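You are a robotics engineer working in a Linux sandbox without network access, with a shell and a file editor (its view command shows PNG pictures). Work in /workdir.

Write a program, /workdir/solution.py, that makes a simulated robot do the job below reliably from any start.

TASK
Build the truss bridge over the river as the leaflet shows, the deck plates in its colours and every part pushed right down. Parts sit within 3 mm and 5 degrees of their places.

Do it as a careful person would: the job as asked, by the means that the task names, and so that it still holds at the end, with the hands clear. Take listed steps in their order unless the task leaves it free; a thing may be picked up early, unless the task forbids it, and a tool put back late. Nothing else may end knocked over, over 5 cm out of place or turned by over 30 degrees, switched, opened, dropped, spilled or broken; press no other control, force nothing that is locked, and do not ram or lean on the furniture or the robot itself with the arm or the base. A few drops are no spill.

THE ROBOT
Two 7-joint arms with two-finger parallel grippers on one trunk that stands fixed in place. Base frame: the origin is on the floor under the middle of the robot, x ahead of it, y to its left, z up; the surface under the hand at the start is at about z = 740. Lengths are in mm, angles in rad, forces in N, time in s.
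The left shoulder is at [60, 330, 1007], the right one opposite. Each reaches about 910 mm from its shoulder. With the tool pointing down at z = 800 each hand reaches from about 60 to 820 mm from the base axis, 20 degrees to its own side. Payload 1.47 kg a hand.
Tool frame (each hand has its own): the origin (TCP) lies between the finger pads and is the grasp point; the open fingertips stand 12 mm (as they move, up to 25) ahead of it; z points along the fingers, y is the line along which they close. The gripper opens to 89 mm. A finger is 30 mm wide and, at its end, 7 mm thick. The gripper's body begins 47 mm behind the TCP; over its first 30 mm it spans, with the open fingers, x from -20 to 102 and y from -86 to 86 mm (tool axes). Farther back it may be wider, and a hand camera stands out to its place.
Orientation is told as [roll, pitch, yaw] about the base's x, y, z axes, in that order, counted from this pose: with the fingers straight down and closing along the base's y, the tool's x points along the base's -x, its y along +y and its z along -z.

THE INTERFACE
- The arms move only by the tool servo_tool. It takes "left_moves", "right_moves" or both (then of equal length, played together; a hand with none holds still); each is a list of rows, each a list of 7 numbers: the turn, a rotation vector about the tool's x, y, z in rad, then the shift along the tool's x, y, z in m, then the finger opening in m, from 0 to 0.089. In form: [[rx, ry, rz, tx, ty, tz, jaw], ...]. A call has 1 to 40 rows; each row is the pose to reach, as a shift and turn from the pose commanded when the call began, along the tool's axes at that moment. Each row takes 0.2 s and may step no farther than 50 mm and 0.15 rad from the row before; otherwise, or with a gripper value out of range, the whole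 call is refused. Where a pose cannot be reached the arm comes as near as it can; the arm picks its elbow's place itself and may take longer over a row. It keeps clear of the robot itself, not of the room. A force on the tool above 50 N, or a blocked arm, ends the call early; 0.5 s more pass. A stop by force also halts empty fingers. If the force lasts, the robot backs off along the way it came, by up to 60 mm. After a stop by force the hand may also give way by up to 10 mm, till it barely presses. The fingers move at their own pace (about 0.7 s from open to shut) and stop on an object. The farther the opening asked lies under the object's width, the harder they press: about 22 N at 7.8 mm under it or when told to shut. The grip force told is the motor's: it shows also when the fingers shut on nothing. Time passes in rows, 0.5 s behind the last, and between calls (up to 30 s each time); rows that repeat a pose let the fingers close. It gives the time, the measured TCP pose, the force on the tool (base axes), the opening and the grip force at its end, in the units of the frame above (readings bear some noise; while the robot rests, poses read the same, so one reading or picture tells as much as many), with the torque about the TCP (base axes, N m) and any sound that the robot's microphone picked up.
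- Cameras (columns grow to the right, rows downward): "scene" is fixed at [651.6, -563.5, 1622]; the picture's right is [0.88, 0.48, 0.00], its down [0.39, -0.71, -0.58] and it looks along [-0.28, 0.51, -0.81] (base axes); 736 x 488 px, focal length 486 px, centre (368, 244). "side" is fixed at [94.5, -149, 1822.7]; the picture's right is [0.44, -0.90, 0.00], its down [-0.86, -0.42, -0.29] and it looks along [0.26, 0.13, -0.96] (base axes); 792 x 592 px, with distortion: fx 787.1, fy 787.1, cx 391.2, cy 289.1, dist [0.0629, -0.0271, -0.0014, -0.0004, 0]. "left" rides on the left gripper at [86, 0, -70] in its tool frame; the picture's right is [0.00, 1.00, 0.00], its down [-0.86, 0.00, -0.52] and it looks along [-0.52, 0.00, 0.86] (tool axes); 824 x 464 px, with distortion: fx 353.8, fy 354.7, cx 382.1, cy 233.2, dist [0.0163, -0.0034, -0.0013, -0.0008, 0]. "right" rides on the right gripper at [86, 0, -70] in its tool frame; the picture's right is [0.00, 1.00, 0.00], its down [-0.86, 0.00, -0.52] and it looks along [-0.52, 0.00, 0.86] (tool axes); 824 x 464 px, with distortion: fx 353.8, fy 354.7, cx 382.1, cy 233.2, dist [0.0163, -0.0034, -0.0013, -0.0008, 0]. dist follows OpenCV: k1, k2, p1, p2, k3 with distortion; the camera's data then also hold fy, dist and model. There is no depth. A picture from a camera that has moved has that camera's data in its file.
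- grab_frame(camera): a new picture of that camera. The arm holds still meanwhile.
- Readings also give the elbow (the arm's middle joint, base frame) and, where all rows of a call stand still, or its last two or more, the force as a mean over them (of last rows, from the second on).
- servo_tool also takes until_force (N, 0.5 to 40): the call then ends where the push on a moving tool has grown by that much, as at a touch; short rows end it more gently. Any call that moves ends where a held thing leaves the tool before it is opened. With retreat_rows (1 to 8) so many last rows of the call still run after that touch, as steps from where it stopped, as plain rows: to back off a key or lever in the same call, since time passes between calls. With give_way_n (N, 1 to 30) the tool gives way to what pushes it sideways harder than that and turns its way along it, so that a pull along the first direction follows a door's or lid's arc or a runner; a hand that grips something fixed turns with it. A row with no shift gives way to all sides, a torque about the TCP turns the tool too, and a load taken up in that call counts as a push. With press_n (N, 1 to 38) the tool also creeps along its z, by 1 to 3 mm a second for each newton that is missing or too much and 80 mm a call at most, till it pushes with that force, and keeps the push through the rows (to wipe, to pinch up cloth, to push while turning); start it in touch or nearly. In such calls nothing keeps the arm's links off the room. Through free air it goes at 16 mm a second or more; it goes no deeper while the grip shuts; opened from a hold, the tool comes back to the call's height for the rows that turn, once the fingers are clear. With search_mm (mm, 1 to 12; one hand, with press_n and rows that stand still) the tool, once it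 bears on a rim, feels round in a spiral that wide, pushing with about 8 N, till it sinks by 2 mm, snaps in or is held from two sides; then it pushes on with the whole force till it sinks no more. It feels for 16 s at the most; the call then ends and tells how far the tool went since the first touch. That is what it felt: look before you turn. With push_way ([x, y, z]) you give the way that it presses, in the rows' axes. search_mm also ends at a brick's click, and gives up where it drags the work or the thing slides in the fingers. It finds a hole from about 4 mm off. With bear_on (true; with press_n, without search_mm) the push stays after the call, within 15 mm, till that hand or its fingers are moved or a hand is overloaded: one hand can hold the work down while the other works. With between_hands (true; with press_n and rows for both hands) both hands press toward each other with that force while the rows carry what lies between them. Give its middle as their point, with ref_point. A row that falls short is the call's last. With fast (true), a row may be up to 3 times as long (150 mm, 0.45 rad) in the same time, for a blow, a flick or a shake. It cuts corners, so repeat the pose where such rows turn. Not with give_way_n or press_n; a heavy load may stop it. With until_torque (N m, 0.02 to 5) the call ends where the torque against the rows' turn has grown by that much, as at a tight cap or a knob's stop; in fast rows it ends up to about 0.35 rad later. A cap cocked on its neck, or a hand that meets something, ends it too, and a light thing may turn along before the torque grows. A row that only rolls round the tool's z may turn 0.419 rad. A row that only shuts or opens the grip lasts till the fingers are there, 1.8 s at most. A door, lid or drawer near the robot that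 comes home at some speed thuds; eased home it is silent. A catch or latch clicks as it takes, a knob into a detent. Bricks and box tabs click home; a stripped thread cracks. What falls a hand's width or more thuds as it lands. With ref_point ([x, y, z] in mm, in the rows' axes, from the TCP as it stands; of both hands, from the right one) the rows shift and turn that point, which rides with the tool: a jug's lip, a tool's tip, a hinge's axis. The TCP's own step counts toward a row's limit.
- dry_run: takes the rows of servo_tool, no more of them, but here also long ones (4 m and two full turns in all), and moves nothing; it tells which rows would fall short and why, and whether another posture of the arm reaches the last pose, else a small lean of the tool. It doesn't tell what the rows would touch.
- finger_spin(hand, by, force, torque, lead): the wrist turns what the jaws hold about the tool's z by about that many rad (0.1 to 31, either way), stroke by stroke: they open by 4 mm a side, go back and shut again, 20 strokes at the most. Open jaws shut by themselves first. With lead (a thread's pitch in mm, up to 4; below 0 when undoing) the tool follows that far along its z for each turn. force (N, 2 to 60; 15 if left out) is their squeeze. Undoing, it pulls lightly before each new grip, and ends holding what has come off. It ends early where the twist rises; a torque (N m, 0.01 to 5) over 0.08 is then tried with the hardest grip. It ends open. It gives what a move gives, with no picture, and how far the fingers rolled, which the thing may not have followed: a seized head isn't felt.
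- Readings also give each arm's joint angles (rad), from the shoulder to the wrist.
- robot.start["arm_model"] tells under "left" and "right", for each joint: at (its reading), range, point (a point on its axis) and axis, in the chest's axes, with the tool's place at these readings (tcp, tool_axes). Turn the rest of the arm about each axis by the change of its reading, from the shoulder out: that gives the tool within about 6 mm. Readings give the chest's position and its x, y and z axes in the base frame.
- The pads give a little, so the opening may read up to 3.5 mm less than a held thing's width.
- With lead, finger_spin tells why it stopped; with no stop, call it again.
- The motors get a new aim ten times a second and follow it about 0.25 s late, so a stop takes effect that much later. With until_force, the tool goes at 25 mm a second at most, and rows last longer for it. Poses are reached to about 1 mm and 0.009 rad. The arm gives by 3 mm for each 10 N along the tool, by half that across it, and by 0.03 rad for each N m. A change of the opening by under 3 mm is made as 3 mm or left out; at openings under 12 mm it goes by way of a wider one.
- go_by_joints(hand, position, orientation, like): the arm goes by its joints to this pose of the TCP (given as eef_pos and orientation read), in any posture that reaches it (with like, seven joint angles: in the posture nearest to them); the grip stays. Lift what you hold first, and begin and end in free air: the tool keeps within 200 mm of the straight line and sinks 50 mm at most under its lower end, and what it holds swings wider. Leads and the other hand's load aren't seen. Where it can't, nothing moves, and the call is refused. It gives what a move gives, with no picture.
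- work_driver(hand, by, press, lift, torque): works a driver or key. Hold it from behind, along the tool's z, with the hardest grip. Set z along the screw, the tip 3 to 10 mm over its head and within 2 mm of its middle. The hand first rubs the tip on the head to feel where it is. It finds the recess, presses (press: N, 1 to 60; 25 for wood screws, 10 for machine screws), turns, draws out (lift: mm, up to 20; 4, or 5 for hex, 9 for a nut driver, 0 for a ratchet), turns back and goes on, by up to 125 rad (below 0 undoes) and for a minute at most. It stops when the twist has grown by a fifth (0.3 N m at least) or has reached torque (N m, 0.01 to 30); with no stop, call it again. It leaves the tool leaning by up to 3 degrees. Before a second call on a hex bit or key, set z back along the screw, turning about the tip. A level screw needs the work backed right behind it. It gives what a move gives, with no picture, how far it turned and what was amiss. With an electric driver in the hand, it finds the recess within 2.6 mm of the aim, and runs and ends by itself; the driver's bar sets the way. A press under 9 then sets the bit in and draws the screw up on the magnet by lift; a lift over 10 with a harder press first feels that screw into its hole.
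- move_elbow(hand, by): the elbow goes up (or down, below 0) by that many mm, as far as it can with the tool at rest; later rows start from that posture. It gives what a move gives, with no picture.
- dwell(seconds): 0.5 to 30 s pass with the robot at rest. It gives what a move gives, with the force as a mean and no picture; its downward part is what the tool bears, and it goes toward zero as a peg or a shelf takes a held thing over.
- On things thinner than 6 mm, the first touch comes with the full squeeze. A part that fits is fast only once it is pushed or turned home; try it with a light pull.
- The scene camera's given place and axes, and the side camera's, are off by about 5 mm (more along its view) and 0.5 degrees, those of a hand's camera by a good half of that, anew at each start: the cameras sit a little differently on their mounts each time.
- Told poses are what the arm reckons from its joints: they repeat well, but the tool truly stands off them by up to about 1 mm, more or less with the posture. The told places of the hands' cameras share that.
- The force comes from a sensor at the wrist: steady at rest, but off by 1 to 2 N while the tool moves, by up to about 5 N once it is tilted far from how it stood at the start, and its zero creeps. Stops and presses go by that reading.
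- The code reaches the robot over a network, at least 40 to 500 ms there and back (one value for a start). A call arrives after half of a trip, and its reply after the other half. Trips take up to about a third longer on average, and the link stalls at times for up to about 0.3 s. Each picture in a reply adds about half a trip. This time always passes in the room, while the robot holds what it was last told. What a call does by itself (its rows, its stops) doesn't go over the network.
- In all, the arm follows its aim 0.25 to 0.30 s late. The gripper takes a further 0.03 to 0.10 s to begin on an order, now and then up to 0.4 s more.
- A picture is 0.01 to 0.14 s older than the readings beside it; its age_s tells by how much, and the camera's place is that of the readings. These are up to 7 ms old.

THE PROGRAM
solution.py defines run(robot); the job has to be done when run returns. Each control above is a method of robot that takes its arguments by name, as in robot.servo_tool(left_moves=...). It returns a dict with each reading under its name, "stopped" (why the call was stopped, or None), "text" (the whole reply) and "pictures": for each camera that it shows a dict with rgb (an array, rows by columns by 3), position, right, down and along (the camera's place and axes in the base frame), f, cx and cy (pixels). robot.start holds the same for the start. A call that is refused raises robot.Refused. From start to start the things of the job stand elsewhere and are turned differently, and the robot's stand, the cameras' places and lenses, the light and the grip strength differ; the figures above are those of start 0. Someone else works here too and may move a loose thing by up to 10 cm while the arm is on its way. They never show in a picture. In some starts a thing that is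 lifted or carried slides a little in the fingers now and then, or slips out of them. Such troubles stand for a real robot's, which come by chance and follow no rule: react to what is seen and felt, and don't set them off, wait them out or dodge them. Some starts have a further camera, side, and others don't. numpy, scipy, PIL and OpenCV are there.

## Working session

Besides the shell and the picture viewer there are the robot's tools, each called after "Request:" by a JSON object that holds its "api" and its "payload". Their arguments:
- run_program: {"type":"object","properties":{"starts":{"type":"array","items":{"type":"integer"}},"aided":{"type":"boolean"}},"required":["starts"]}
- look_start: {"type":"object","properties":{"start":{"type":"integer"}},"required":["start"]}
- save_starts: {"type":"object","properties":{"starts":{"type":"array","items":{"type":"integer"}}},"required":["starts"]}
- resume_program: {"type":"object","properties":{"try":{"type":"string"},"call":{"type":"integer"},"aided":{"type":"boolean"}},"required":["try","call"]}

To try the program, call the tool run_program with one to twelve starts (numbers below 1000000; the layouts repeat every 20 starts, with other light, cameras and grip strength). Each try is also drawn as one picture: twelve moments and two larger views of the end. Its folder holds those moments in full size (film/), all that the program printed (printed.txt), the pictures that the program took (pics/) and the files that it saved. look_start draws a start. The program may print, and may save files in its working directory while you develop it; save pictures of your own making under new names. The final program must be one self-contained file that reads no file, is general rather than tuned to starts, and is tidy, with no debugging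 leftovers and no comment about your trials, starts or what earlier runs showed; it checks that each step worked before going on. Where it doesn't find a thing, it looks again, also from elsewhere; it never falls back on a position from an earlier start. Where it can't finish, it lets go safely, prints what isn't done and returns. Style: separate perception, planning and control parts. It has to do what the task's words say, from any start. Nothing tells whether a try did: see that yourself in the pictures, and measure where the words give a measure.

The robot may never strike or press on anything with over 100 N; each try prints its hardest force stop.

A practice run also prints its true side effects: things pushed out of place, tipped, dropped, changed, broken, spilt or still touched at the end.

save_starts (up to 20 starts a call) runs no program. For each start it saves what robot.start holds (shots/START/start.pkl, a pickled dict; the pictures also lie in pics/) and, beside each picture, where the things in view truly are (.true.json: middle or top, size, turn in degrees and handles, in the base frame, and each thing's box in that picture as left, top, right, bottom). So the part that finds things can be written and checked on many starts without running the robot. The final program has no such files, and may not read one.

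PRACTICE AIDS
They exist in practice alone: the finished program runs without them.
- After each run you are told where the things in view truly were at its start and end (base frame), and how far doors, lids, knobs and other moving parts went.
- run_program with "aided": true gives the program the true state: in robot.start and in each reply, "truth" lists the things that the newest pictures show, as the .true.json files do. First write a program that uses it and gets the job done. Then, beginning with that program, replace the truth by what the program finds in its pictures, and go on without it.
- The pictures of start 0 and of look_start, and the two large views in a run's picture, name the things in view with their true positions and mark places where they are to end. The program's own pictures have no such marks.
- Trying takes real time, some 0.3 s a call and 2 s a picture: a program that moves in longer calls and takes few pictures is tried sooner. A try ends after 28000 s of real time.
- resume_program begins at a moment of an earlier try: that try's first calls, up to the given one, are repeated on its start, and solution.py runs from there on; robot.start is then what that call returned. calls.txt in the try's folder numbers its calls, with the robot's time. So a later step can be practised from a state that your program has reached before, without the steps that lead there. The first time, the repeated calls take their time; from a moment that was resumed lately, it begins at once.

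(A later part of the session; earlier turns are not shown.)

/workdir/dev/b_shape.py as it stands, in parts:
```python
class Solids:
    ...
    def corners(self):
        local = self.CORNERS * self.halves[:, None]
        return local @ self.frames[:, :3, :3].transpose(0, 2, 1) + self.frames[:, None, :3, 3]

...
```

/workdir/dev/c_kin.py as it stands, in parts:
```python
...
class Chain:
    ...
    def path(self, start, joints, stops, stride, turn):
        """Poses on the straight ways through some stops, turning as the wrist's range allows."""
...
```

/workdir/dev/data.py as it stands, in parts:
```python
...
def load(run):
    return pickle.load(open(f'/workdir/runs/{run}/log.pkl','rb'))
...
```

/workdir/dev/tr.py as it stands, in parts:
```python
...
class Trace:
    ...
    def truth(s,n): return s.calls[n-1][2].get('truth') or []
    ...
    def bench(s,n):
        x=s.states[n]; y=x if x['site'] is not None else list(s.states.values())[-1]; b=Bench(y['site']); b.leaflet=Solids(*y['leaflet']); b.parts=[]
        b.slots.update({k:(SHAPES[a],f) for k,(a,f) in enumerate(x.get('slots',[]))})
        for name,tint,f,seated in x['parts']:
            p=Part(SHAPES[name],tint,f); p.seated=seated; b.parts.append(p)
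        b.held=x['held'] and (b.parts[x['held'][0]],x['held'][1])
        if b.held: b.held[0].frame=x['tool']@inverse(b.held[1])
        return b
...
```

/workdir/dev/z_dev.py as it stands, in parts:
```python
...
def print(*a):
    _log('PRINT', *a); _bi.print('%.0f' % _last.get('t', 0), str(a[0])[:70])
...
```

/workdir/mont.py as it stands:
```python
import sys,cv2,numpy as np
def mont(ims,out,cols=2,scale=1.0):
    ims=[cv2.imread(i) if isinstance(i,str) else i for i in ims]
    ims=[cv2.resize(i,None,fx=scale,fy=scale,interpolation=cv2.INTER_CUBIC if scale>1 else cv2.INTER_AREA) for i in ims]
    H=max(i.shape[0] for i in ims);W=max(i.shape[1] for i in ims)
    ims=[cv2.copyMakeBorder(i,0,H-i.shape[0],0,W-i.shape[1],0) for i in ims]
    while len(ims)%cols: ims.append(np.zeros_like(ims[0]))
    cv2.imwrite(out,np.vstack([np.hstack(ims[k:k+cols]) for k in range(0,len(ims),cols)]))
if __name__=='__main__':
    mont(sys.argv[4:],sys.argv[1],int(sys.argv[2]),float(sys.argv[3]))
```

```bash
cd /workdir && cat dev/a_geom.py dev/b_shape.py dev/b_kit.py dev/p_view.py
```

```text
import functools
import itertools

import cv2
import numpy as np
from scipy.spatial.transform import Rotation

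HANDS = ("left", "right")
EX, EY, EZ = np.eye(3)
FINGERS_DOWN = np.diag([-1.0, 1.0, -1.0])


# ----------------------------------------------------------------------------
# Geometry. A pose is a 4 x 4 matrix; lengths are in mm.
# ----------------------------------------------------------------------------

def rot(vector):
    return cv2.Rodrigues(np.asarray(vector, float))[0]


def rotvec(matrix):
    return Rotation.from_matrix(matrix).as_rotvec()


def pose(position=(0, 0, 0), axes=None):
    result = np.eye(4)
    result[:3, 3] = position
    if axes is not None:
        result[:3, :3] = axes
    return result


def inverse(frame):
    return pose(-frame[:3, :3].T @ frame[:3, 3], frame[:3, :3].T)


def apply(frame, points):
    return np.asarray(points, float) @ frame[:3, :3].T + frame[:3, 3]


def shifted(frame, shift):
    return pose(frame[:3, 3] + shift, frame[:3, :3])


def nudged(frame, twist):
    """The frame after a shift (twist[:3]) and a turn (twist[3:]) in its own axes."""
    return frame @ pose(twist[:3], rot(twist[3:]))


def gap(first, second):
    """Distance and angle between two poses."""
    between = inverse(first) @ second
    return np.linalg.norm(between[:3, 3]), np.linalg.norm(rotvec(between[:3, :3]))


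def unit(vectors):
    vectors = np.asarray(vectors, float)
    return vectors / np.maximum(np.linalg.norm(vectors, axis=-1, keepdims=True), 1e-12)


def wrap(angle):
    return (angle + np.pi) % (2 * np.pi) - np.pi


def align(start, end):
    """The smallest rotation that takes one direction to another."""
    axis = np.cross(start, end)
    return rot(unit(axis) * np.arctan2(np.linalg.norm(axis), np.dot(start, end)))


def grid(*steps):
    return np.array(list(itertools.product(*steps)), float)


def upper_face(frame):
    """Which of a frame's six axis directions points most nearly up."""
    heights = frame[2, :3]
    axis = np.argmax(np.abs(heights))
    return np.sign(heights[axis]) * np.eye(3)[axis]


def tool_axes(yaw, pitch=0.0, roll=0.0):
    return rot(EZ * yaw) @ rot(EY * pitch) @ rot(EX * roll) @ FINGERS_DOWN


def yaw_and_lean(axes):
    """Splits tool axes into a yaw and a lean (a level rotation vector) applied after it."""
    lean = align(-EZ, axes[:, 2])
    level = lean.T @ axes @ FINGERS_DOWN
    return np.arctan2(level[1, 0], level[0, 0]), rotvec(lean)


class Solids:
    """A set of boxes, each given by a pose and half its size."""

    CORNERS = np.array(list(itertools.product((-1.0, 1.0), repeat=3)))

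    def __init__(self, frames=(), halves=()):
        self.frames = np.reshape(frames, (-1, 4, 4))
        self.halves = np.reshape(halves, (-1, 3))

    @staticmethod
    def spanning(*spans):
        """Upright boxes, each given as (x0, x1, y0, y1, z0, z1)."""
        spans = np.reshape(spans, (-1, 3, 2)).astype(float)
        return Solids([pose(span.mean(1)) for span in spans], np.abs(np.diff(spans)) / 2)

    def __add__(self, other):
        return Solids(np.concatenate([self.frames, other.frames]),
                      np.concatenate([self.halves, other.halves]))

    def __getitem__(self, index):
        return Solids(self.frames[index], self.halves[index])

    def moved(self, frame):
        return Solids(frame @ self.frames, self.halves)

    def grown(self, margin):
        return Solids(self.frames, self.halves + margin)

    def corners(self):
        local = self.CORNERS * self.halves[:, None]
        return local @ self.frames[:, :3, :3].transpose(0, 2, 1) + self.frames[:, None, :3, 3]

    def hide(self, points, eye):
        """Which of the points cannot be seen from the eye."""
        axes, centres = self.frames[:, :3, :3], self.frames[:, None, :3, 3]
        start = (points - centres) @ axes
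        ray = (eye - centres) @ axes - start + 1e-9
        middle, width = -start / ray, np.abs(self.halves[:, None] / ray)
        enter, leave = (middle - width).max(2), (middle + width).min(2)
        return ((leave > np.maximum(enter, 0)) & (enter < 1)).any(0)

    def height(self, points):
        """The highest top of these upright boxes over each of the points."""
        local = (points - self.frames[:, None, :3, 3]) @ self.frames[:, :3, :2]
        over = (np.abs(local) < self.halves[:, None, :2]).all(2)
        return np.where(over, (self.frames[:, 2, 3] + self.halves[:, 2])[:, None], -np.inf).max(0)

    def clearance(self, other, enough=30.0):
        """The narrowest gap to another set; below zero where the two overlap."""
        apart = other.frames[None, :, :3, 3] - self.frames[:, None, :3, 3]
        mine, theirs = (np.einsum("nij,nj->ni", np.abs(s.frames[:, :3, :3]), s.halves)
                        for s in (self, other))
        i, j = np.nonzero((np.abs(apart) - mine[:, None] - theirs[None]).max(2) < enough)
        if not len(i):
            return enough
        first = self.frames[i, :3, :3].transpose(0, 2, 1)
        second = other.frames[j, :3, :3].transpose(0, 2, 1)
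        crossed = unit(np.cross(first[:, :, None], second[:, None]).reshape(-1, 9, 3))
        ways = np.concatenate([first, second, crossed], 1).transpose(0, 2, 1)
        gaps = (np.abs(apart[i, j, None] @ ways) - self.halves[i, None] @ np.abs(first @ ways)
                - other.halves[j, None] @ np.abs(second @ ways))[:, 0]
        gaps[np.linalg.norm(ways, axis=1) < 0.99] = -np.inf
        return min(enough, gaps.max(1).min())


class Shape:
    """A rigid thing: its solids and sample points on the edges that a camera sees."""

    def __init__(self, name, size, spacing):
        self.name, self.size, self.spacing = name, np.array(size, float), spacing
        self.solids = Solids()
        self.samples = np.zeros((0, 4, 3))
        self.rounded = np.zeros(0, bool)

    def line(self, start, end, face, other_face, rounded=False):
        """An edge between two faces. A rounded one shows only in the outline."""
        count = max(1, round(np.linalg.norm(np.subtract(end, start)) / self.spacing))
        shares = (np.arange(count)[:, None] + 0.5) / count
        along = unit(np.subtract(end, start))
        rows = [(point, along, face, other_face) for point in start + shares * (end - start)]
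        self.samples = np.concatenate([self.samples, rows])
        self.rounded = np.r_[self.rounded, [rounded] * count]

    def erase(self, point, radius):
        kept = np.linalg.norm(self.samples[:, 0] - point, axis=1) > radius
        self.samples, self.rounded = self.samples[kept], self.rounded[kept]

    def mark(self, corners, face):
        """A closed outline on a face, such as a rim or a painted border."""
        corners = np.array(corners, float)
        for start, end in zip(corners, np.roll(corners, -1, 0)):
            self.line(start, end, face, face)

    def box(self, centre, size, slope=0.0):
        frame, half = pose(centre, rot(-EY * slope)), np.array(size) / 2
        self.solids += Solids(frame, half)
        for axis, first, second in itertools.product(range(3), (-1, 1), (-1, 1)):
            along, a, b = np.roll(np.eye(3), -axis, 0) * [[1], [first], [second]]
            start, end = apply(frame, [(a + b - along) * half, (a + b + along) * half])
            self.line(start, end, frame[:3, :3] @ a, frame[:3, :3] @ b)

    def slot(self, x, z, length, width):
        self.mark([(x + a * length / 2, b * width / 2, z)
                   for a, b in ((1, 1), (1, -1), (-1, -1), (-1, 1))], EZ)

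    def hole(self, x, y, radius, thickness):
        for side in (-1, 1):
            self.mark([x, y, side * thickness / 2] + radius * spokes(12), side * EZ)

    def peg(self, foot, height, radius=2.5, taper=2.5):
        self.solids += Solids(pose(foot + EZ * height / 2), [0.7 * radius, 0.7 * radius, height / 2])
        rim = radius * spokes(12) + foot
        shoulder = rim + EZ * (height - taper)
        faces = unit(spokes(12) + np.roll(spokes(12), -1, 0))
        for k, face in enumerate(faces):
            self.line(rim[k], rim[(k + 1) % 12], face, face)
            self.line(rim[k], shoulder[k], face, faces[k - 1], rounded=True)
        self.mark(radius / 2 * spokes(8) + foot + EZ * height, EZ)

    def edges(self, frame, eye, creases=True):
        """The edge points that face the eye, their directions and, in the outline, the way out."""
        eye = apply(inverse(frame), eye)
        points, along, face, other_face = self.samples.transpose(1, 0, 2)
        sight = unit(eye - points)
        facing = np.array([(sight * face).sum(1), (sight * other_face).sum(1)])
        outline = (facing.max(0) > 0) & (facing.min(0) <= 0)
        shown = np.where(self.rounded, outline, facing.max(0) > 0.02)
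        if not creases:
            shown &= outline | (face == other_face).all(1)
        outward = face + other_face
        shown[shown] = ~self.solids.hide(points[shown] + 0.2 * outward[shown], eye)
        turn = frame[:3, :3].T
        return (apply(frame, points[shown]), along[shown] @ turn,
                (outward * outline[:, None])[shown] @ turn)


def spokes(count):
    angles = 2 * np.pi * np.arange(count) / count
    return np.c_[np.cos(angles), np.sin(angles), np.zeros(count)]


# ----------------------------------------------------------------------------
# The kit. A part's x runs along it, its y across it and its z up as it is built in.
# ----------------------------------------------------------------------------

TABLE_HEIGHT = 740.0
BOARD_THICKNESS = 11.0
PIER_PLACES = (-105, 105)
PLATE_PLACES = (-110, -66, -22, 22, 66, 110)
TRUSS_PLACES = (-31, 31)
TIE_PLACES = (-75, 0, 75)
PLATE_TINTS = ("red", "yellow", "blue")
PLAN_SCALE = 0.578
PLAN_ON_LEAFLET = pose(axes=rot(EX * np.pi / 3)) @ pose((98, 48, 0))


def base_shape():
    shape = Shape("base", (320, 110, 14), 5.0)
    shape.solids = Solids(pose(), shape.size / 2)
    shape.slot(0, 7, 320, 110)
    for x in (-80, 80):
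        shape.line(np.array([x, -55, 7]), np.array([x, 55, 7]), EZ, EZ)
    for x in PIER_PLACES:
        shape.slot(x, 7, 16, 52)
    return shape


def pier_shape():
    shape = Shape("pier", (88, 32, 40), 2.0)
    shape.box((0, 0, 0), shape.size)
    shape.box((0, 0, -24.5), (50, 14, 9))
    shape.peg(20 * EZ, 9, 3.0)
    for x in TRUSS_PLACES:
        shape.slot(x, 20, 9, 23)
    return shape


def girder_shape():
    shape = Shape("girder", (270, 46, 10), 4.0)
    shape.box((0, 0, 0), shape.size)
    for x in PIER_PLACES:
        shape.hole(x, 0, 3.2, 10)
    for x, y in itertools.product(PLATE_PLACES, (-14, 14)):
        shape.peg(np.array([x, y, 5]), 8)
    return shape


def plate_shape():
    shape = Shape("plate", (42, 50, 10), 1.5)
    shape.box((0, 0, 0), shape.size)
    for y in (-14, 14):
        shape.hole(0, y, 2.9, 10)
    return shape


def truss_shape():
    shape = Shape("truss", (270, 6, 75), 2.5)
    for k in range(8):
        shape.box((32 * (k - 3.5), 0, 0), (71, 2, 9), (-1) ** k * np.arctan2(56, 32))
    shape.box((0, 0, -33), (270, 6, 9))
    shape.box((0, 0, 33), (200, 6, 9))
    for x in PIER_PLACES:
        shape.box((x, 0, -43.5), (20, 6, 12))
    for x, side in itertools.product(TIE_PLACES, (-1, 1)):
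        shape.box((x + 10.1 * side, 0, 40), (4.6, 6, 5))
        shape.erase((x + 7.8 * side, 0, 37.5), 3.5)
        shape.line(np.array([x + 6.4 * side, -3, 40.5]), np.array([x + 6.4 * side, 3, 40.5]), EZ, -side * EX)
    return shape


def tie_shape():
    shape = Shape("tie", (88, 12, 16), 1.5)
    shape.box((0, 0, 0), shape.size)
    for x, side in itertools.product(TRUSS_PLACES, (-1, 1)):
        shape.erase((x, 6 * side, -8), 4.4)
        corners = [np.array([x + a, 6 * side, z]) for a, z in ((-4, -8), (-3.5, -2), (3.5, -2), (4, -8))]
        for start, end in zip(corners, corners[1:]):
            shape.line(start, end, side * EY, side * EY)
        shape.line(np.array([x + 4.5 * side, -5, -8]), np.array([x + 4.5 * side, 5, -8]), -EZ, -EZ)
    return shape


def plan_shape():
    """The leaflet's drawing of the bridge from above."""
    shape = Shape("plan", PLAN_SCALE * BASE.size * [1, 1, 0.01], 3.0)
    shape.box((0, 0, 0), shape.size)
    return shape


BASE, PIER, GIRDER = base_shape(), pier_shape(), girder_shape()
PLATE, TRUSS, TIE, PLAN = plate_shape(), truss_shape(), tie_shape(), plan_shape()

CAMERA_SEAT = np.array([86.0, 0.0, -70.0])
CAMERA_SIGHT = unit([-0.52, 0.0, 0.86])


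def finger_reach(opening):
    """How far the fingertips stand ahead of the TCP; they swing on 55 mm links."""
    return np.sqrt(55 ** 2 - (opening / 2 - 9) ** 2) - 30


def fingers(opening):
    tip, spans = finger_reach(opening), []
    for side, (half, inner, outer, front, back) in itertools.product((-1, 1), (
            (15, 0, 7, 0, 40), (16, 0, 17, 5.5, 45), (19, 3, 25, 41, 56), (19, 8, 33, 48, 72))):
        spans.append((-half, half, side * (opening / 2 + inner), side * (opening / 2 + outer),
                      tip - back, tip - front))
    return Solids.spanning(*spans)


def gripper(opening):
    """The fingers with their links, the camera, the gripper's body and the wrist."""
    tip, half = finger_reach(opening), min(86, 58 + 0.37 * opening)
    return fingers(opening) + Solids.spanning(
        (-20, 20, 10 - half, half - 10, -77, tip - 55), (-20, 20, -half, half, -85, tip - 61),
        (20, 104, -45, 45, -110, -47), (-45, 45, -55, 55, -160, -70), (-55, 55, -55, 55, -290, -160))


# ----------------------------------------------------------------------------
# Perception: pictures and the fitting of shapes to their edges
# ----------------------------------------------------------------------------

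# Each tint is a region of log(red / green), log(blue / green), bounded by lines.
TINTS = {
    "red": [(1, 0, 0.55)],
    "yellow": [(-0.7, -0.7, 0.3), (1, 0, -0.17)],
    "blue": [(-0.7, 0.7, 0.25), (0, 1, 0.08)],
    "green": [(-1, 0, 0.15), (0, -1, 0.18)],
    "wood": [(0.7, -0.7, 0.12), (0.7, 0.7, -0.34), (-1, 0, -0.58), (1, 0, -0.1)],
}


class View:
    """One picture from a hand's camera, which has its seat in the frame of the tool."""

    def __init__(self, picture, tool, opening, seat, cast=None):
        self.tool, self.frame = tool, tool @ seat
        self.focal = np.array([picture["f"], picture.get("fy", picture["f"])])
        self.centre = np.array([picture["cx"], picture["cy"]]) - 0.5
        self.distortion = np.array(picture.get("dist", np.zeros(5)), float)
        self.tone = cv2.GaussianBlur(np.asarray(picture["rgb"], np.float32), (0, 0), 0.7)
        self.size = np.array(self.tone.shape[1::-1])
        self.chroma = np.log((self.tone[..., ::2] + 8) / (self.tone[..., 1:2] + 8))
        self.cast = np.median(self.chroma[::8, ::8], (0, 1)) if cast is None else cast
        self.blockers = fingers(opening).grown(1).moved(tool)
        self.masks = {}

    @property
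    def eye(self):
        return self.frame[:3, 3]

    def project(self, points):
        local = (points - self.eye) @ self.frame[:3, :3]
        flat = np.clip(local[..., :2] / np.maximum(local[..., 2:], 1.0), -2, 2)
        x, y = flat[..., 0], flat[..., 1]
        k1, k2, p1, p2, k3 = self.distortion
        r2 = x * x + y * y
        gain = 1 + r2 * (k1 + r2 * (k2 + r2 * k3))
        bent = np.stack([x * gain + 2 * p1 * x * y + p2 * (r2 + 2 * x * x),
                         y * gain + 2 * p2 * x * y + p1 * (r2 + 2 * y * y)], -1)
        return bent * self.focal + self.centre

    def on_level(self, pixels, z):
        """Where the rays through these pixels meet a level plane."""
        matrix = np.vstack([np.c_[np.diag(self.focal), self.centre], EZ])
        flat = cv2.undistortPoints(np.reshape(pixels, (-1, 1, 2)).astype(float), matrix,
                                   self.distortion)[:, 0]
        rays = np.c_[flat, np.ones(len(flat))] @ self.frame[:3, :3].T
        return self.eye + rays * (z - self.eye[2]) / np.minimum(rays[:, 2:], -0.05)

    def shows(self, points, border=3):
        pixels = self.project(points)
        inside = ((pixels > border) & (pixels < self.size - 1 - border)).all(-1)
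        return inside & ((points - self.eye) @ self.frame[:3, 2] > 10) & \
            ~self.blockers.hide(points, self.eye)

    def mask(self, tint):
        """How surely (0 to 1) each pixel has that tint."""
        if tint not in self.masks:
            red, blue = np.moveaxis(self.chroma - self.cast, 2, 0)
            overexposed = self.tone[..., 0] > 248
            red = np.where(overexposed, np.maximum(red, np.minimum(-0.8 * blue, 0.15)), red)
            inside = np.min([a * red + b * blue - limit for a, b, limit in TINTS[tint]], 0)
            self.masks[tint] = np.clip(0.5 + inside / 0.1, 0, 1).astype(np.float32)
        return self.masks[tint]

    def covered(self, solids):
        """The pixels on which some solids appear."""
        image = np.zeros(self.size[::-1], np.uint8)
        for corners in solids.corners():
            cv2.fillConvexPoly(image, cv2.convexHull(self.project(corners).astype(np.int32)), 1)
        return image > 0


def sample(image, pixels):
    grid = np.asarray(pixels, np.float32).reshape(len(pixels), -1, 2)
    values = cv2.remap(image, grid, None, cv2.INTER_LINEAR, borderMode=cv2.BORDER_REPLICATE)
    return values.reshape(pixels.shape[:-1] + image.shape[2:])


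def edge_normals(view, points, along, outward):
    """Edge points in a picture: their pixels, the way across the edge (outward in an
    outline), their motion that way per mm of shift, and which lie in the outline."""
    pixels = view.project(points)
    motion = (view.project(points[:, None] + 0.1 * np.eye(3)) - pixels[:, None]) / 0.1
    normal = unit(np.einsum("ni,nij->nj", along, motion))[:, ::-1] * [1, -1]
    leaving = np.einsum("ni,nij,nj->n", outward, motion, normal)
    normal[leaving < 0] *= -1
    return pixels, normal, np.einsum("nij,nj->ni", motion, normal), leaving != 0


def match_edges(view, shape, frame, reach, blockers=Solids(), mask=None):
    """Finds in a picture the edges of a shape that lies about at `frame`.

    Gives the edge points, how each moves across its edge per mm of shift, how far
    off (px) the edge was found, and how clear it is (0 to 1).
    """
    pixel_size = np.linalg.norm(frame[:3, 3] - view.eye) / view.focal[0]
    points, along, outward = shape.edges(frame, view.eye, creases=reach < 3 or reach * pixel_size < 2.3)
    shown = view.shows(points) & ~blockers.hide(points, view.eye)
    points = points[shown]
    if not len(points):
        return points, points, np.zeros(0), np.zeros(0)
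    pixels, normal, motion, outline = edge_normals(view, points, along[shown], outward[shown])
    tangent = normal[:, ::-1] * [1, -1]

    steps = np.arange(-2 * reach - 4, 2 * reach + 5) / 2
    line = pixels[:, None] + normal[:, None] * steps[:, None]
    profile = sum(sample(view.tone, line + k * tangent[:, None]) for k in (-1.2, 0, 1.2)) / 3
    slope = np.linalg.norm(profile[:, 5:-3] - profile[:, 3:-5], axis=2)
    slope /= np.sqrt(profile[:, 4:-4].mean(2) / 128 + 0.1)
    merit = np.sqrt(slope) * np.exp(-0.5 * (steps[4:-4] / (0.6 * reach)) ** 2)
    fitting = np.ones_like(merit)
    if mask is not None:
        own = sample(mask, line)
        before, after = own[:, :-8], own[:, 8:]
        fitting = 0.2 + 0.8 * np.where(outline[:, None], before * (1 - after), np.maximum(before, after))
    peaks = (slope[:, 1:-1] >= slope[:, :-2]) & (slope[:, 1:-1] > slope[:, 2:])
    best = np.argmax((merit * fitting)[:, 1:-1] * peaks, 1) + 1
    before, at, after = (slope[np.arange(len(best)), best + k] for k in (-1, 0, 1))
    offset = steps[4:-4][best] + np.clip((after - before) / (4 * (2 * at - before - after) + 1e-6), -0.5, 0.5)
    clarity = peaks.any(1) * fitting[np.arange(len(best)), best] * at ** 2 / (at ** 2 + 8 ** 2)
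    return points, motion, offset, clarity


def levers(points, motion, centre, axes):
    """How edge points move in the picture as their body shifts and turns about `centre`."""
    return np.c_[motion @ axes, np.cross(points - centre, motion) @ axes]


def robust_step(jacobian, offset, clarity, reach, strayed, spread):
    """The change that best explains the offsets, held back by a prior of that spread."""
    step, stiffness = np.zeros(len(spread)), 1 / np.square(spread)
    for scale in np.geomspace(reach, max(0.4, reach / 5), 5):
        weight = clarity / (1 + ((offset - jacobian @ step) / scale) ** 2) ** 2 / 1.5
        step = np.linalg.solve((jacobian.T * weight) @ jacobian + np.diag(stiffness),
                               (jacobian.T * weight) @ offset - stiffness * strayed)
    return step


def fit(views, shape, frame, spread, reaches, blockers=Solids(), tint=None, axes=np.eye(3)):
    """Refines a pose. `spread` is its uncertainty along and about the given axes."""
    strayed = np.zeros(6)
    for reach in reaches:
        found = [match_edges(view, shape, frame, reach, blockers, tint and view.mask(tint))
                 for view in views]
        points, motion, offset, clarity = map(np.concatenate, zip(*found))
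        step = robust_step(levers(points, motion, frame[:3, 3], axes), offset, clarity,
                           reach, strayed, spread)
        strayed += step
        frame = pose(frame[:3, 3] + axes @ step[:3], rot(axes @ step[3:]) @ frame[:3, :3])
    return frame


def support(views, shape, frame, blockers=Solids()):
    """The share of a shape's visible edge points that the pictures bear out.

    Lengthwise and crosswise edges count alike, so that any long strip does not pass.
    """
    found = [match_edges(view, shape, frame, 2, blockers) for view in views]
    _, motion, offset, clarity = map(np.concatenate, zip(*found))
    lengthwise = np.abs(unit(motion) @ frame[:3, 0]) < 0.05
    matched = clarity * np.exp(-offset ** 2 / np.maximum(1.5, 0.25 * np.square(motion).sum(1)))
    return np.mean([(matched[group].sum() + 1) / (group.sum() + 3)
                    for group in (lengthwise, ~lengthwise)])


def calibrate(views, seat, frame):
    """Fits a hand camera's seat on its mount together with the pose of the base."""
    spread = [4, 4, 4, 0.01, 0.01, 0.01, 10, 10, 1, 0.003, 0.003, 0.05]
    strayed = np.zeros(12)
    for reach in (14, 10, 6, 4, 3, 2, 2):
        rows = []
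        for view in views:
            view.frame = view.tool @ seat
            points, motion, offset, clarity = match_edges(view, BASE, frame, reach)
            rows.append((np.c_[-levers(points, motion, view.eye, view.frame[:3, :3]),
                               levers(points, motion, frame[:3, 3], frame[:3, :3])], offset, clarity))
        step = robust_step(*map(np.concatenate, zip(*rows)), reach, strayed, spread)
        strayed += step
        seat, frame = nudged(seat, step[:6]), nudged(frame, step[6:])
    return seat, pose(frame[:3, 3], align(frame[:3, 2], EZ) @ frame[:3, :3])
```

```bash
cd /workdir && for r in runs/012_start*; do echo $r; grep -E " cal " $r/out.txt; done; cat v/lg.sh; cat v/c6.py; cat dev/tr.py
```

```text
runs/012_start111
  24.4 #15 cal left [520.1  60.1 758.5] [ 86.5   3.5 -74.4] [  8. -12.]
  52.1 #30 cal right [519.1  60.7 758.8] [ 87.8  -0.8 -69.8] [  6. -10.]
runs/012_start113
  21.5 #15 cal left [370.2  60.  754.9] [ 91.2  -1.  -70.1] [  9. -15.]
  47.0 #30 cal right [370.4  59.6 755.3] [ 81.3  -1.7 -63.5] [  6. -13.]
runs/012_start114
  30.9 #15 cal left [369.2 -40.8 762.1] [ 89.1   1.1 -73.9] [  5. -14.]
  59.6 #30 cal right [370.8 -39.3 762.4] [ 79.8  -1.8 -68.4] [  7. -15.]
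runs/012_start115
  20.3 #15 cal left [370.7  59.8 756.2] [ 86.5   1.8 -69.7] [ 5. -8.]
  43.9 #30 cal right [369.8  60.1 756. ] [ 88.4   1.  -72.7] [ 2. -6.]
runs/012_start116
  25.9 #15 cal left [520.3  10.2 758.5] [ 86.2  -0.4 -72.5] [  6. -14.]
  53.8 #30 cal right [520.3  10.  758.7] [ 88.   -0.9 -68.7] [  8. -14.]
runs/012_start117
  20.9 #15 cal left [419.9  61.4 757.3] [ 83.5   2.6 -69.1] [  6. -13.]
  47.3 #30 cal right [419.9  59.9 757.2] [ 86.   -0.7 -72.4] [  5. -10.]
runs/012_start118
  21.6 #15 cal left [420.1  60.4 756.6] [ 88.6   0.4 -70.6] [  6. -12.]
  47.8 #30 cal right [420.   59.8 756.8] [ 82.7   1.  -66.7] [  5. -13.]
runs/012_start119
  23.6 #15 cal left [470.7 110.5 756.5] [ 86.4  -1.9 -71.9] [  6. -14.]
  54.7 #30 cal right [470.1 110.5 756.2] [ 85.8  -1.2 -74.6] [  9. -17.]
runs/012_start121
  24.6 #15 cal left [370.1  10.2 757.4] [ 82.5  -1.5 -66.8] [  6. -13.]
  53.5 #30 cal right [369.7  10.3 757.1] [ 86.9  -0.9 -72. ] [ 3. -9.]
runs/012_start125
  25.2 #15 cal left [370.1  60.3 759.1] [ 86.6  -0.6 -69.4] [  5. -15.]
  54.1 #30 cal right [371.   59.8 758.9] [ 87.7   0.8 -73. ] [  9. -15.]
runs/012_start126
  25.1 #15 cal left [369.6 -38.9 755. ] [ 91.   -3.5 -73. ] [ 10. -15.]
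  52.9 #30 cal right [369.5 -39.7 755.1] [ 89.1  -2.  -71.5] [ 12. -16.]
runs/012_start129
  27.6 #15 cal left [369.6  60.4 757.3] [ 84.5   3.3 -71.3] [ 10. -16.]
  54.4 #30 cal right [370.2  60.1 757.4] [ 85.9  -1.5 -67.8] [  8. -14.]
#!/bin/bash
# lg.sh run pattern before after max
grep -v " known \|candidates\|   elbow" runs/$1/out.txt | grep -m ${5:-1} -B ${3:-10} -A ${4:-1} -e "$2" | sed 's/  */ /g; s/truetilt/tt/; s/stopped in row//; s/on the base//' | cut -c1-170
import sys; sys.path.insert(0,'/workdir/dev')
from tr import *
T=Trace(sys.argv[1])
for n in map(int,sys.argv[2:]):
    name,k,r=T.calls[n-1]
    if name=='grab_frame': continue
    h=[h for h in HANDS if h+'_moves' in k or k.get('hand')==h or k.get('camera')==h][0]
    rows=np.array(k.get(h+'_moves',[[0]*7]))
    print(n,name,h,{a:b for a,b in k.items() if 'moves' not in a},len(rows),'last',rows[-1,:3],rows[-1,3:]*1000,'\n   ->',r[h+'_eef_pos'],r[h+'_orientation'],'op',r[h+'_opening'],'F',r[h+'_wrist_force'],'J',r[h+'_joint angles'],(r['stopped'] or '')[:120])
# offline access to traces:  from tr import *;  T=Trace('009_start101')
import sys,os,glob,pickle,numpy as np,cv2,time
sys.path.insert(0,'/workdir/dev'); sys.path.insert(0,'/workdir')
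from data import code,draw,draw_solids,G,true_pose,NAME
from mont import mont
exec(code('a_geom','b_shape','b_kit','p_view','q_find','r_bench','c_kin','e_plan','d_ctl','g_build'),globals()); G.update(globals())
np.set_printoptions(precision=2,suppress=True,linewidth=190)
SHAPES={s.name:s for s in (BASE,PIER,GIRDER,PLATE,TRUSS,TIE)}
class Trace:
    def __init__(s,run):
        s.dir=f'/workdir/runs/{run}'; s.start,s.calls,st=pickle.load(open(s.dir+'/trace.pkl','rb')); s.states={x['call']:x for x in st}
        s.files=sorted([f for f in glob.glob(s.dir+'/pics/*.png') if not os.path.basename(f).startswith('000')],key=lambda f:int(os.path.basename(f).split('_')[0]))
        s.file=dict(zip(s.states,s.files))
    def picture(s,n):
        p=dict(next(iter(s.calls[n-1][2]['pictures'].values()))); p['rgb']=cv2.imread(s.file[n])[:,:,::-1]; return p
    def truth(s,n): return s.calls[n-1][2].get('truth') or []
    def final(s,hand): return [x for x in s.states.values() if x['hand']==hand][-1]
    def seat(s,hand):
        f=s.final(hand)
        if 'seat' in f: return f['seat']
        if hand not in s.__dict__:
            N=[n for n in s.states if s.states[n]['hand']==hand][:5]; p=s.picture(N[0])
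            seat=inverse(s.states[N[0]]['tool'])@pose(p['position'],Rotation.from_matrix(np.array([p[k] for k in('right','down','along')]).T).as_matrix())
            s.__dict__[hand]=calibrate([s.view(n,seat) for n in N[1:]],seat,list(s.states.values())[-1]['site'])
        return s.__dict__[hand][0]
    def view(s,n,seat=None):
        x=s.states[n]; f=s.final(x['hand']); p=s.picture(n)
        v=View(p,x['tool'],x['opening'],s.seat(x['hand']) if seat is None else seat,f['cast']); v.rgb=p['rgb']; v.opening=x['opening']; v.n=n
        return v
    def bench(s,n):
        x=s.states[n]; y=x if x['site'] is not None else list(s.states.values())[-1]; b=Bench(y['site']); b.leaflet=Solids(*y['leaflet']); b.parts=[]
        b.slots.update({k:(SHAPES[a],f) for k,(a,f) in enumerate(x.get('slots',[]))})
        for name,tint,f,seated in x['parts']:
            p=Part(SHAPES[name],tint,f); p.seated=seated; b.parts.append(p)
        b.held=x['held'] and (b.parts[x['held'][0]],x['held'][1])
        if b.held: b.held[0].frame=x['tool']@inverse(b.held[1])
        return b
    def chains(s):
        S=s.start; return {h:Chain(S['arm_model'][h],pose(S['chest position'],np.array(S['chest axes']).T)) for h in HANDS}
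    def show(s,n,k=1,marks=True):
        v=s.view(n); b=s.bench(n)
        im=draw(v,[(p.shape,p.frame) for p in b.parts]+[(BASE,b.site)] if marks else [],k,blockers=b.standing().grown(-0.3))
        cv2.putText(im,f'#{n}',(5,18),0,0.6,(0,255,255),2); return im
if __name__=='__main__':   # tr.py run marks cols scale n...
    T=Trace(sys.argv[1]); mont([T.show(int(n),float(sys.argv[4]),sys.argv[2]=='1') for n in sys.argv[5:]],'/workdir/v/a.png',int(sys.argv[3]))
```

```bash
cd /workdir && for r in runs/012_start*; do echo "== $r"; grep -E "PRINT|STOP" $r/out.txt | cut -c1-150 | uniq -f2 | head -20; done
```

```text
== runs/012_start111
 115.6 #47    STOP stopped in row 3 (left hand): it sank and bears again, or is held from two sides; the commanded pose is now the measured one
 727.2 #341    STOP stopped in row 3 (right hand): it sank and bears again, or is held from two sides; the commanded pose is now the measured one
 794.0 #372 PRINT The bridge is built.
== runs/012_start113
 108.2 #47    STOP stopped in row 3 (right hand): it sank and bears again, or is held from two sides; the commanded pose is now the measured one
 121.8 #57 PRINT The pier is no longer where it was.
 199.0 #96 PRINT The pier did not stay as it was set down.
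 228.3 #106 PRINT The fingers met something on their way to the pier.
 315.6 #151    STOP stopped in row 3 (left hand): it sank and bears again, or is held from two sides; the commanded pose is now the measured one
 781.9 #425 PRINT The bridge is built.
== runs/012_start114
 121.3 #44    STOP stopped in row 22 (right hand): the held thing left the tool; the commanded pose is now the measured one
 121.3 #44 PRINT The part slipped out of the fingers.
 635.3 #311 PRINT The fingers met something on their way to the tie.
 845.9 #387 PRINT The bridge is built.
== runs/012_start115
 133.2 #64    STOP stopped in row 17 (right hand): the held thing left the tool; the commanded pose is now the measured one
 133.2 #64 PRINT The part slipped out of the fingers.
 167.1 #76 PRINT The right hand did not get where it was to go.
 172.9 #78    STOP stopped in row 15 (right hand): the force on the tool passed its limit at 56 N (the readings are from after the stop); the commande
 172.9 #78 PRINT The right hand did not get where it was to go.
 179.7 #82 PRINT The fingers met something on their way to the pier.
 269.7 #132 PRINT The fingers met something on their way to the girder.
 764.3 #399    STOP stopped in row 4 (left hand): the held thing left the tool; the commanded pose is now the measured one
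 764.3 #399 PRINT The part slipped out of the fingers.
 818.5 #425 PRINT The bridge is built.
== runs/012_start116
 119.1 #47    STOP stopped in row 3 (left hand): it sank and bears again, or is held from two sides; the commanded pose is now the measured one
 425.2 #197    STOP stopped in row 3 (right hand): it sank and bears again, or is held from two sides; the commanded pose is now the measured one
 476.5 #220    STOP stopped in row 3 (left hand): it sank and bears again, or is held from two sides; the commanded pose is now the measured one
 772.5 #367 PRINT The bridge is built.
== runs/012_start117
 138.9 #66    STOP stopped in row 3 (left hand): it sank and bears again, or is held from two sides; the commanded pose is now the measured one
 544.5 #315 PRINT The bridge is built.
== runs/012_start118
 108.3 #47    STOP stopped in row 3 (right hand): it sank and bears again, or is held from two sides; the commanded pose is now the measured one
 568.2 #316 PRINT The bridge is built.
== runs/012_start119
 111.1 #43    STOP stopped in row 6 (left hand): the held thing left the tool; the commanded pose is now the measured one
 111.1 #43 PRINT The part slipped out of the fingers.
 174.9 #72 PRINT No part can be brought to the pier at (-105, 0) on the base.
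 295.8 #110 PRINT Not done: the pier at (-105, 0) on the base, the girder at (0, 0) on the base, the blue plate at (-22, 0) on the base, the blue plat
== runs/012_start121
 118.9 #48    STOP stopped in row 3 (right hand): it sank and bears again, or is held from two sides; the commanded pose is now the measured one
 160.4 #74 PRINT No part can be brought to the girder at (0, 0) on the base.
 666.2 #342 PRINT The bridge is built.
== runs/012_start125
 167.7 #74 PRINT No part can be brought to the girder at (0, 0) on the base.
 212.4 #90    STOP stopped in row 4 (left hand): the held thing left the tool; the commanded pose is now the measured one
 212.4 #90 PRINT The part slipped out of the fingers.
 536.6 #258    STOP stopped in row 3 (left hand): it sank and bears again, or is held from two sides; the commanded pose is now the measured one
 705.5 #348 PRINT The bridge is built.
== runs/012_start126
 347.8 #154    STOP stopped in row 3 (right hand): it sank and bears again, or is held from two sides; the commanded pose is now the measured one
 727.8 #356    STOP stopped in row 1 (left hand): the force on the tool passed its limit at 50 N (the readings are from after the stop); the commanded
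 794.7 #389 PRINT No part can be brought to the tie at (0, 0) on the base.
 855.6 #401 PRINT The tie is no longer where it was.
 868.9 #408 PRINT No part can be brought to the tie at (0, 0) on the base.
1361.3 #547 PRINT Not done: the tie at (0, 0) on the base
== runs/012_start129
 130.9 #48    STOP stopped in row 3 (right hand): it sank and bears again, or is held from two sides; the commanded pose is now the measured one
 617.0 #330 PRINT The bridge is built.
```

```bash
cd /workdir && export OMP_NUM_THREADS=1 OPENBLAS_NUM_THREADS=1; grep -v "candidates" runs/012_start115/out.txt | awk '$1>130 && $1<215' | cut -c1-190; python v/c6.py 012_start115 73 74 75 76 77 78 79 80 81 82; python - <<'E'
import glob,json
zs=set()
for f in sorted(glob.glob('/workdir/shots/*/pics/000_scene.true.json')):
    d=json.load(open(f)); d=d if isinstance(d,list) else d.get('things',d)
    for t in d:
        if t['name']=='river base': zs.add(round(t['centre'][2],2))
print(zs)
E
```

```text
 133.2 #64    STOP stopped in row 17 (right hand): the held thing left the tool; the commanded pose is now the measured one
 133.2 #64 PRINT The part slipped out of the fingers.
 148.7 #72   confirm True 0.80 blue plate at [ 380.2 -314.2  754.1] tilt 0.0 | err [ 0.2 -0.2 -1.9] truetilt 0
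 148.7 #72   confirm True 0.74 yellow plate at [ 272.  -394.   743.1] tilt 0.0 | err [-0.  -1.  -1.9] truetilt 0
 148.7 #72   confirm True 0.86 red plate at [ 323.3 -164.8  754.1] tilt 0.0 | err [ 0.3  0.2 -1.9] truetilt 0
 148.7 #72   confirm True 0.76 wood tie at [ 229.8 -242.5  753.8] tilt 15.9 | err [-3.2  1.5 -3.2] truetilt 17
 148.7 #72   known wood truss at [474.1  60.9 796.1] tilt 0.0 | err [ 1.1  0.9 -1.9] truetilt 0
 148.7 #72   known wood truss at [524.2  61.2 796.1] tilt 0.0 | err [ 1.2  1.2 -1.9] truetilt 0
 148.7 #72   known blue plate at [ 380.2 -314.2  754.1] tilt 0.0 | err [ 0.2 -0.2 -1.9] truetilt 0
 148.7 #72   known blue plate at [358.  360.  754.1] tilt 0.0 | err [ 0.   0.  -1.9] truetilt 0
 148.7 #72   known yellow plate at [ 272.  -394.   743.1] tilt 0.0 | err [-0.  -1.  -1.9] truetilt 0
 148.7 #72   known yellow plate at [282.3 406.6 754.1] tilt 0.0 | err [-0.7 -0.4 -1.9] truetilt 0
 148.7 #72   known red plate at [470.1 419.7 754.1] tilt 0.0 | err [ 0.1  0.7 -1.9] truetilt 0
 148.7 #72   known red plate at [ 323.3 -164.8  754.1] tilt 0.0 | err [ 0.3  0.2 -1.9] truetilt 0
 148.7 #72   known wood girder at [269.2  59.8 758.1] tilt 0.0 | err [ 0.2 -0.2 -1.9] truetilt 0
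 148.7 #72   known wood tie at [ 229.8 -242.5  753.8] tilt 15.9 | err [-3.2  1.5 -3.2] truetilt 17
 148.7 #72   known wood tie at [526.8 345.1 757.1] tilt 0.0 | err [-0.2  1.1 -1.9] truetilt 0
 148.7 #72   known wood tie at [293.7 274.5 758.4] tilt 0.3 | err [ 1.7 -0.5 -0.6] truetilt 0
 148.7 #72   known wood pier at [ 678.5 -290.2  754.1] tilt 90.0 | err [-0.5  0.8 -1.9] truetilt 90
 148.7 #72 Move right wood pier at [ 678.5 -290.2  754.1] tilt 90.0 | err [-0.5  0.8 -1.9] truetilt 90 pick [ 687.9 -313.5  771. ] [-0.1, 0.49, -0.87] jaw 67 None
 159.4 #74   confirm True 0.61 wood pier at [ 678.9 -289.4  754.1] tilt 90.0 | err [-0.1  1.6 -1.9] truetilt 90
 160.7 #75 Move right wood pier at [ 678.9 -289.4  754.1] tilt 90.0 | err [-0.1  1.6 -1.9] truetilt 90 pick [ 689.2 -317.4  767.4] [-0.14, 0.69, -0.71] jaw 67 None
 167.1 #76 PRINT The right hand did not get where it was to go.
 167.1 #76 Move right wood pier at [ 678.9 -289.4  754.1] tilt 90.0 | err [-0.1  1.6 -1.9] truetilt 90 pick [ 688.3 -312.7  771. ] [-0.1, 0.49, -0.87] jaw 67 None
 169.4 #77    elbow [-0.68, 1.38, 1.13, 0.78, -0.33, 1.6, -1.55] [-0.52, 1.21, 0.57, 0.78, 0.2, 1.59, -1.75]
 172.9 #78    STOP stopped in row 15 (right hand): the force on the tool passed its limit at 56 N (the readings are from after the stop); the commanded pose is now the m
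 172.9 #78 PRINT The right hand did not get where it was to go.
 172.9 #78 Move right wood pier at [ 678.9 -289.4  754.1] tilt 90.0 | err [-0.1  1.6 -1.9] truetilt 90 pick [ 681.2 -278.2  776.3] [-0.1, 0.49, -0.87] jaw 67 None
 177.4 #80   confirm True 0.85 wood pier at [ 679.3 -289.9  754.1] tilt 90.0 | err [ 0.3  1.1 -1.9] truetilt 90
 179.7 #82 PRINT The fingers met something on their way to the pier.
 195.1 #89   confirm True 0.87 blue plate at [ 379.2 -314.6  754.1] tilt 0.0 | err [-0.8 -0.6 -1.9] truetilt 0
 195.1 #89   confirm True 0.87 red plate at [ 321.2 -165.3  754.1] tilt 0.0 | err [-1.8 -0.3 -1.9] truetilt 0
 195.1 #89   confirm True 0.71 wood pier at [ 679.1 -291.   754.1] tilt 90.0 | err [ 0.1 -0.  -1.9] truetilt 90
 195.1 #89   known wood truss at [474.1  60.9 796.1] tilt 0.0 | err [ 1.1  0.9 -1.9] truetilt 0
 195.1 #89   known wood truss at [524.2  61.2 796.1] tilt 0.0 | err [ 1.2  1.2 -1.9] truetilt 0
 195.1 #89   known blue plate at [ 379.2 -314.6  754.1] tilt 0.0 | err [-0.8 -0.6 -1.9] truetilt 0
 195.1 #89   known blue plate at [358.  360.  754.1] tilt 0.0 | err [ 0.   0.  -1.9] truetilt 0
 195.1 #89   known yellow plate at [ 272.  -394.   743.1] tilt 0.0 | err [-0.  -1.  -1.9] truetilt 0
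 195.1 #89   known yellow plate at [282.3 406.6 754.1] tilt 0.0 | err [-0.7 -0.4 -1.9] truetilt 0
 195.1 #89   known red plate at [470.1 419.7 754.1] tilt 0.0 | err [ 0.1  0.7 -1.9] truetilt 0
 195.1 #89   known red plate at [ 321.2 -165.3  754.1] tilt 0.0 | err [-1.8 -0.3 -1.9] truetilt 0
 195.1 #89   known wood girder at [269.2  59.8 758.1] tilt 0.0 | err [ 0.2 -0.2 -1.9] truetilt 0
 195.1 #89   known wood tie at [ 229.8 -242.5  753.8] tilt 15.9 | err [-3.2  1.5 -3.2] truetilt 17
 195.1 #89   known wood tie at [526.8 345.1 757.1] tilt 0.0 | err [-0.2  1.1 -1.9] truetilt 0
 195.1 #89   known wood tie at [293.7 274.5 758.4] tilt 0.3 | err [ 1.7 -0.5 -0.6] truetilt 0
 195.1 #89   known wood pier at [ 679.1 -291.   754.1] tilt 90.0 | err [ 0.1 -0.  -1.9] truetilt 90
 195.1 #89 Move right wood pier at [ 679.1 -291.   754.1] tilt 90.0 | err [ 0.1 -0.  -1.9] truetilt 90 pick [ 688.5 -314.3  771. ] [-0.1, 0.49, -0.87] jaw 67 None
 203.3 #92   confirm True 0.78 wood pier at [ 679.3 -290.5  754.1] tilt 90.0 | err [ 0.3  0.5 -1.9] truetilt 90
 208.4 #96   follow True 0.84 wood pier at [ 679.1 -289.1  754.2] tilt 90.0 | err [ 0.1  0.9 -1.8] truetilt 90
 210.2 #97   picked 49.3 27.7 to [ 492.  -264.4  793.1]
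 211.3 #98    elbow [-0.52, 0.97, 0.6, 1.28, 0.02, 1.16, -1.88] [-0.36, 0.9, 0.34, 1.28, 0.25, 1.18, -2.01]
73 servo_tool right {} 9 last [-0.05 -0.52 -0.19] [ -29.29 -186.63   87.36   67.  ] 
   -> [696.2, -352.8, 841.0] [0.005, -0.522, 1.768] op 66.9 F [-0.2, -0.1, -0.4] J [-0.538, 0.97, 0.59, 1.136, 0.014, 1.312, 1.236] 
75 servo_tool right {} 2 last [ 0. -0.  0.] [-0.62 -0.43 30.36 67.  ] 
   -> [698.6, -351.0, 827.9] [-0.009, -0.457, 1.752] op 66.9 F [-1.7, -11.7, 16.8] J [-0.522, 0.935, 0.564, 1.215, -0.007, 1.213, 1.262] 
76 servo_tool right {} 23 last [ 0.43 -0.09 -2.85] [  9.31   1.6  -26.2   67.  ] 
   -> [696.9, -360.8, 834.4] [-0.279, 0.773, -1.737] op 66.9 F [-2.0, -3.1, 5.1] J [-0.681, 1.382, 1.134, 0.782, -0.332, 1.602, -1.55] 
77 move_elbow right {'hand': 'right', 'by': 37.236271227967336} 1 last [0 0 0] [0 0 0 0] 
   -> [696.9, -360.8, 834.3] [-0.278, 0.773, -1.735] op 66.9 F [-0.1, -4.2, 4.2] J [-0.52, 1.208, 0.567, 0.782, 0.199, 1.59, -1.749] 
78 servo_tool right {} 25 last [-0.41  0.08  2.86] [10.34 -1.51  2.32 67.  ] 
   -> [703.1, -350.5, 850.3] [-0.684, -0.093, -2.983] op 67.2 F [3.9, -0.3, -1.5] J [-0.374, 1.112, 0.311, 0.784, 0.33, 1.595, -0.36] stopped in row 15 (right hand): the force on the tool passed its limit at 56 N (the readings are from after the stop); t
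79 servo_tool right {} 15 last [-0.09  0.17  1.48] [ -8.01 -23.58  26.25  67.  ] 
   -> [690.8, -317.4, 846.1] [0.007, -0.517, 1.74] op 66.9 F [0.0, -0.3, -0.3] J [-0.168, 0.815, 0.031, 1.241, 0.483, 1.299, 1.072] 
81 servo_tool right {} 2 last [-0.01 -0.01 -0.03] [ 0.29  1.55 30.29 67.  ] 
   -> [688.3, -302.1, 823.9] [-0.007, -0.499, 1.779] op 66.9 F [0.0, 1.4, 6.7] J [-0.141, 0.822, 0.037, 1.29, 0.476, 1.23, 1.044] 
82 servo_tool right {'until_force': 8} 11 last [-0.   -0.02  0.  ] [ 1.44  2.14 53.37 67.  ] 
   -> [687.9, -301.1, 821.6] [-0.009, -0.485, 1.78] op 66.9 F [0.1, 1.0, -0.3] J [-0.131, 0.815, 0.031, 1.304, 0.471, 1.215, 1.045] stopped in row 3 (right hand): the force on the tool changed by as much as was asked; the commanded pose now lies on the
{758.0}
```

```bash
cd /workdir && export OMP_NUM_THREADS=1 OPENBLAS_NUM_THREADS=1; python dev/tr.py 012_start115 1 2 0.9 68 70 74 80; ls runs/012_start115 runs/012_start115/film; python - <<'E'
import sys; sys.path.insert(0,'/workdir/dev')
from tr import *
T=Trace('012_start115')
for t in T.truth(74): print(t)
b=T.bench(74); print(b.site[:3,3]); print(b.leaflet.corners().reshape(-1,3).min(0), b.leaflet.corners().reshape(-1,3).max(0))
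E
```

```text
runs/012_start115:
calls.txt
film
film.png
out.txt
pics
printed.txt
solution.py
trace.pkl

runs/012_start115/film:
00_0s.png
01_27s.png
02_86s.png
03_112s.png
04_149s.png
05_191s.png
06_262s.png
07_350s.png
08_439s.png
09_543s.png
10_682s.png
11_819s.png
{'name': 'bridge pier', 'centre': [370.0, 165.0, 785.0], 'size': [32.0, 88.0, 58.0], 'yaw': 90.0, 'tilt': 0, 'foot_top_z': [756.0, 814.0]}
{'name': 'bridge pier', 'centre': [679.0, -291.0, 756.0], 'size': [32.0, 88.0, 58.0], 'yaw': -169.0, 'tilt': 90, 'foot_top_z': [740.0, 772.0]}
{'name': 'pegged girder', 'centre': [269.0, 60.0, 760.0], 'size': [270.0, 46.0, 18.0], 'yaw': -90.0, 'tilt': 0, 'foot_top_z': [751.0, 769.0]}
{'name': 'deck plate', 'centre': [323.0, -165.0, 756.0], 'size': [42.0, 50.0, 10.0], 'yaw': -82.0, 'tilt': 0, 'foot_top_z': [751.0, 761.0]}
{'name': 'deck plate', 'centre': [283.0, 407.0, 756.0], 'size': [42.0, 50.0, 10.0], 'yaw': -134.0, 'tilt': 0, 'foot_top_z': [751.0, 761.0]}
{'name': 'deck plate', 'centre': [358.0, 360.0, 756.0], 'size': [42.0, 50.0, 10.0], 'yaw': 71.0, 'tilt': 0, 'foot_top_z': [751.0, 761.0]}
{'name': 'deck plate', 'centre': [380.0, -314.0, 756.0], 'size': [42.0, 50.0, 10.0], 'yaw': 172.0, 'tilt': 0, 'foot_top_z': [751.0, 761.0]}
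{'name': 'deck plate', 'centre': [272.0, -393.0, 745.0], 'size': [42.0, 50.0, 10.0], 'yaw': 119.0, 'tilt': 0, 'foot_top_z': [740.0, 750.0]}
{'name': 'deck plate', 'centre': [470.0, 419.0, 756.0], 'size': [42.0, 50.0, 10.0], 'yaw': 3.0, 'tilt': 0, 'foot_top_z': [751.0, 761.0]}
{'name': 'side truss', 'centre': [473.0, 60.0, 798.0], 'size': [270.0, 6.0, 92.0], 'yaw': -90.0, 'tilt': 0, 'foot_top_z': [752.0, 844.0]}
{'name': 'side truss', 'centre': [523.0, 60.0, 798.0], 'size': [270.0, 6.0, 92.0], 'yaw': -90.0, 'tilt': 0, 'foot_top_z': [752.0, 844.0]}
{'name': 'notched tie', 'centre': [527.0, 344.0, 759.0], 'size': [12.0, 88.0, 16.0], 'yaw': 72.0, 'tilt': 0, 'foot_top_z': [751.0, 767.0]}
{'name': 'notched tie', 'centre': [292.0, 275.0, 759.0], 'size': [12.0, 88.0, 16.0], 'yaw': -99.0, 'tilt': 0, 'foot_top_z': [751.0, 767.0]}
{'name': 'notched tie', 'centre': [233.0, -244.0, 757.0], 'size': [12.0, 88.0, 16.0], 'yaw': -138.0, 'tilt': 17, 'foot_top_z': [740.0, 774.0]}
{'name': 'blue plug', 'centre': [556.0, -479.0, 747.0], 'size': [14.0, 14.0, 46.0], 'yaw': -1.0, 'tilt': 90, 'foot_top_z': [739.0, 755.0]}
{'name': 'red plug', 'centre': [496.0, -469.0, 747.0], 'size': [14.0, 14.0, 46.0], 'yaw': -1.0, 'tilt': 90, 'foot_top_z': [739.0, 755.0]}
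[370.28  59.93 756.07]
[ 563.77 -166.26  734.41] [ 775.35  264.43 1007.01]
```

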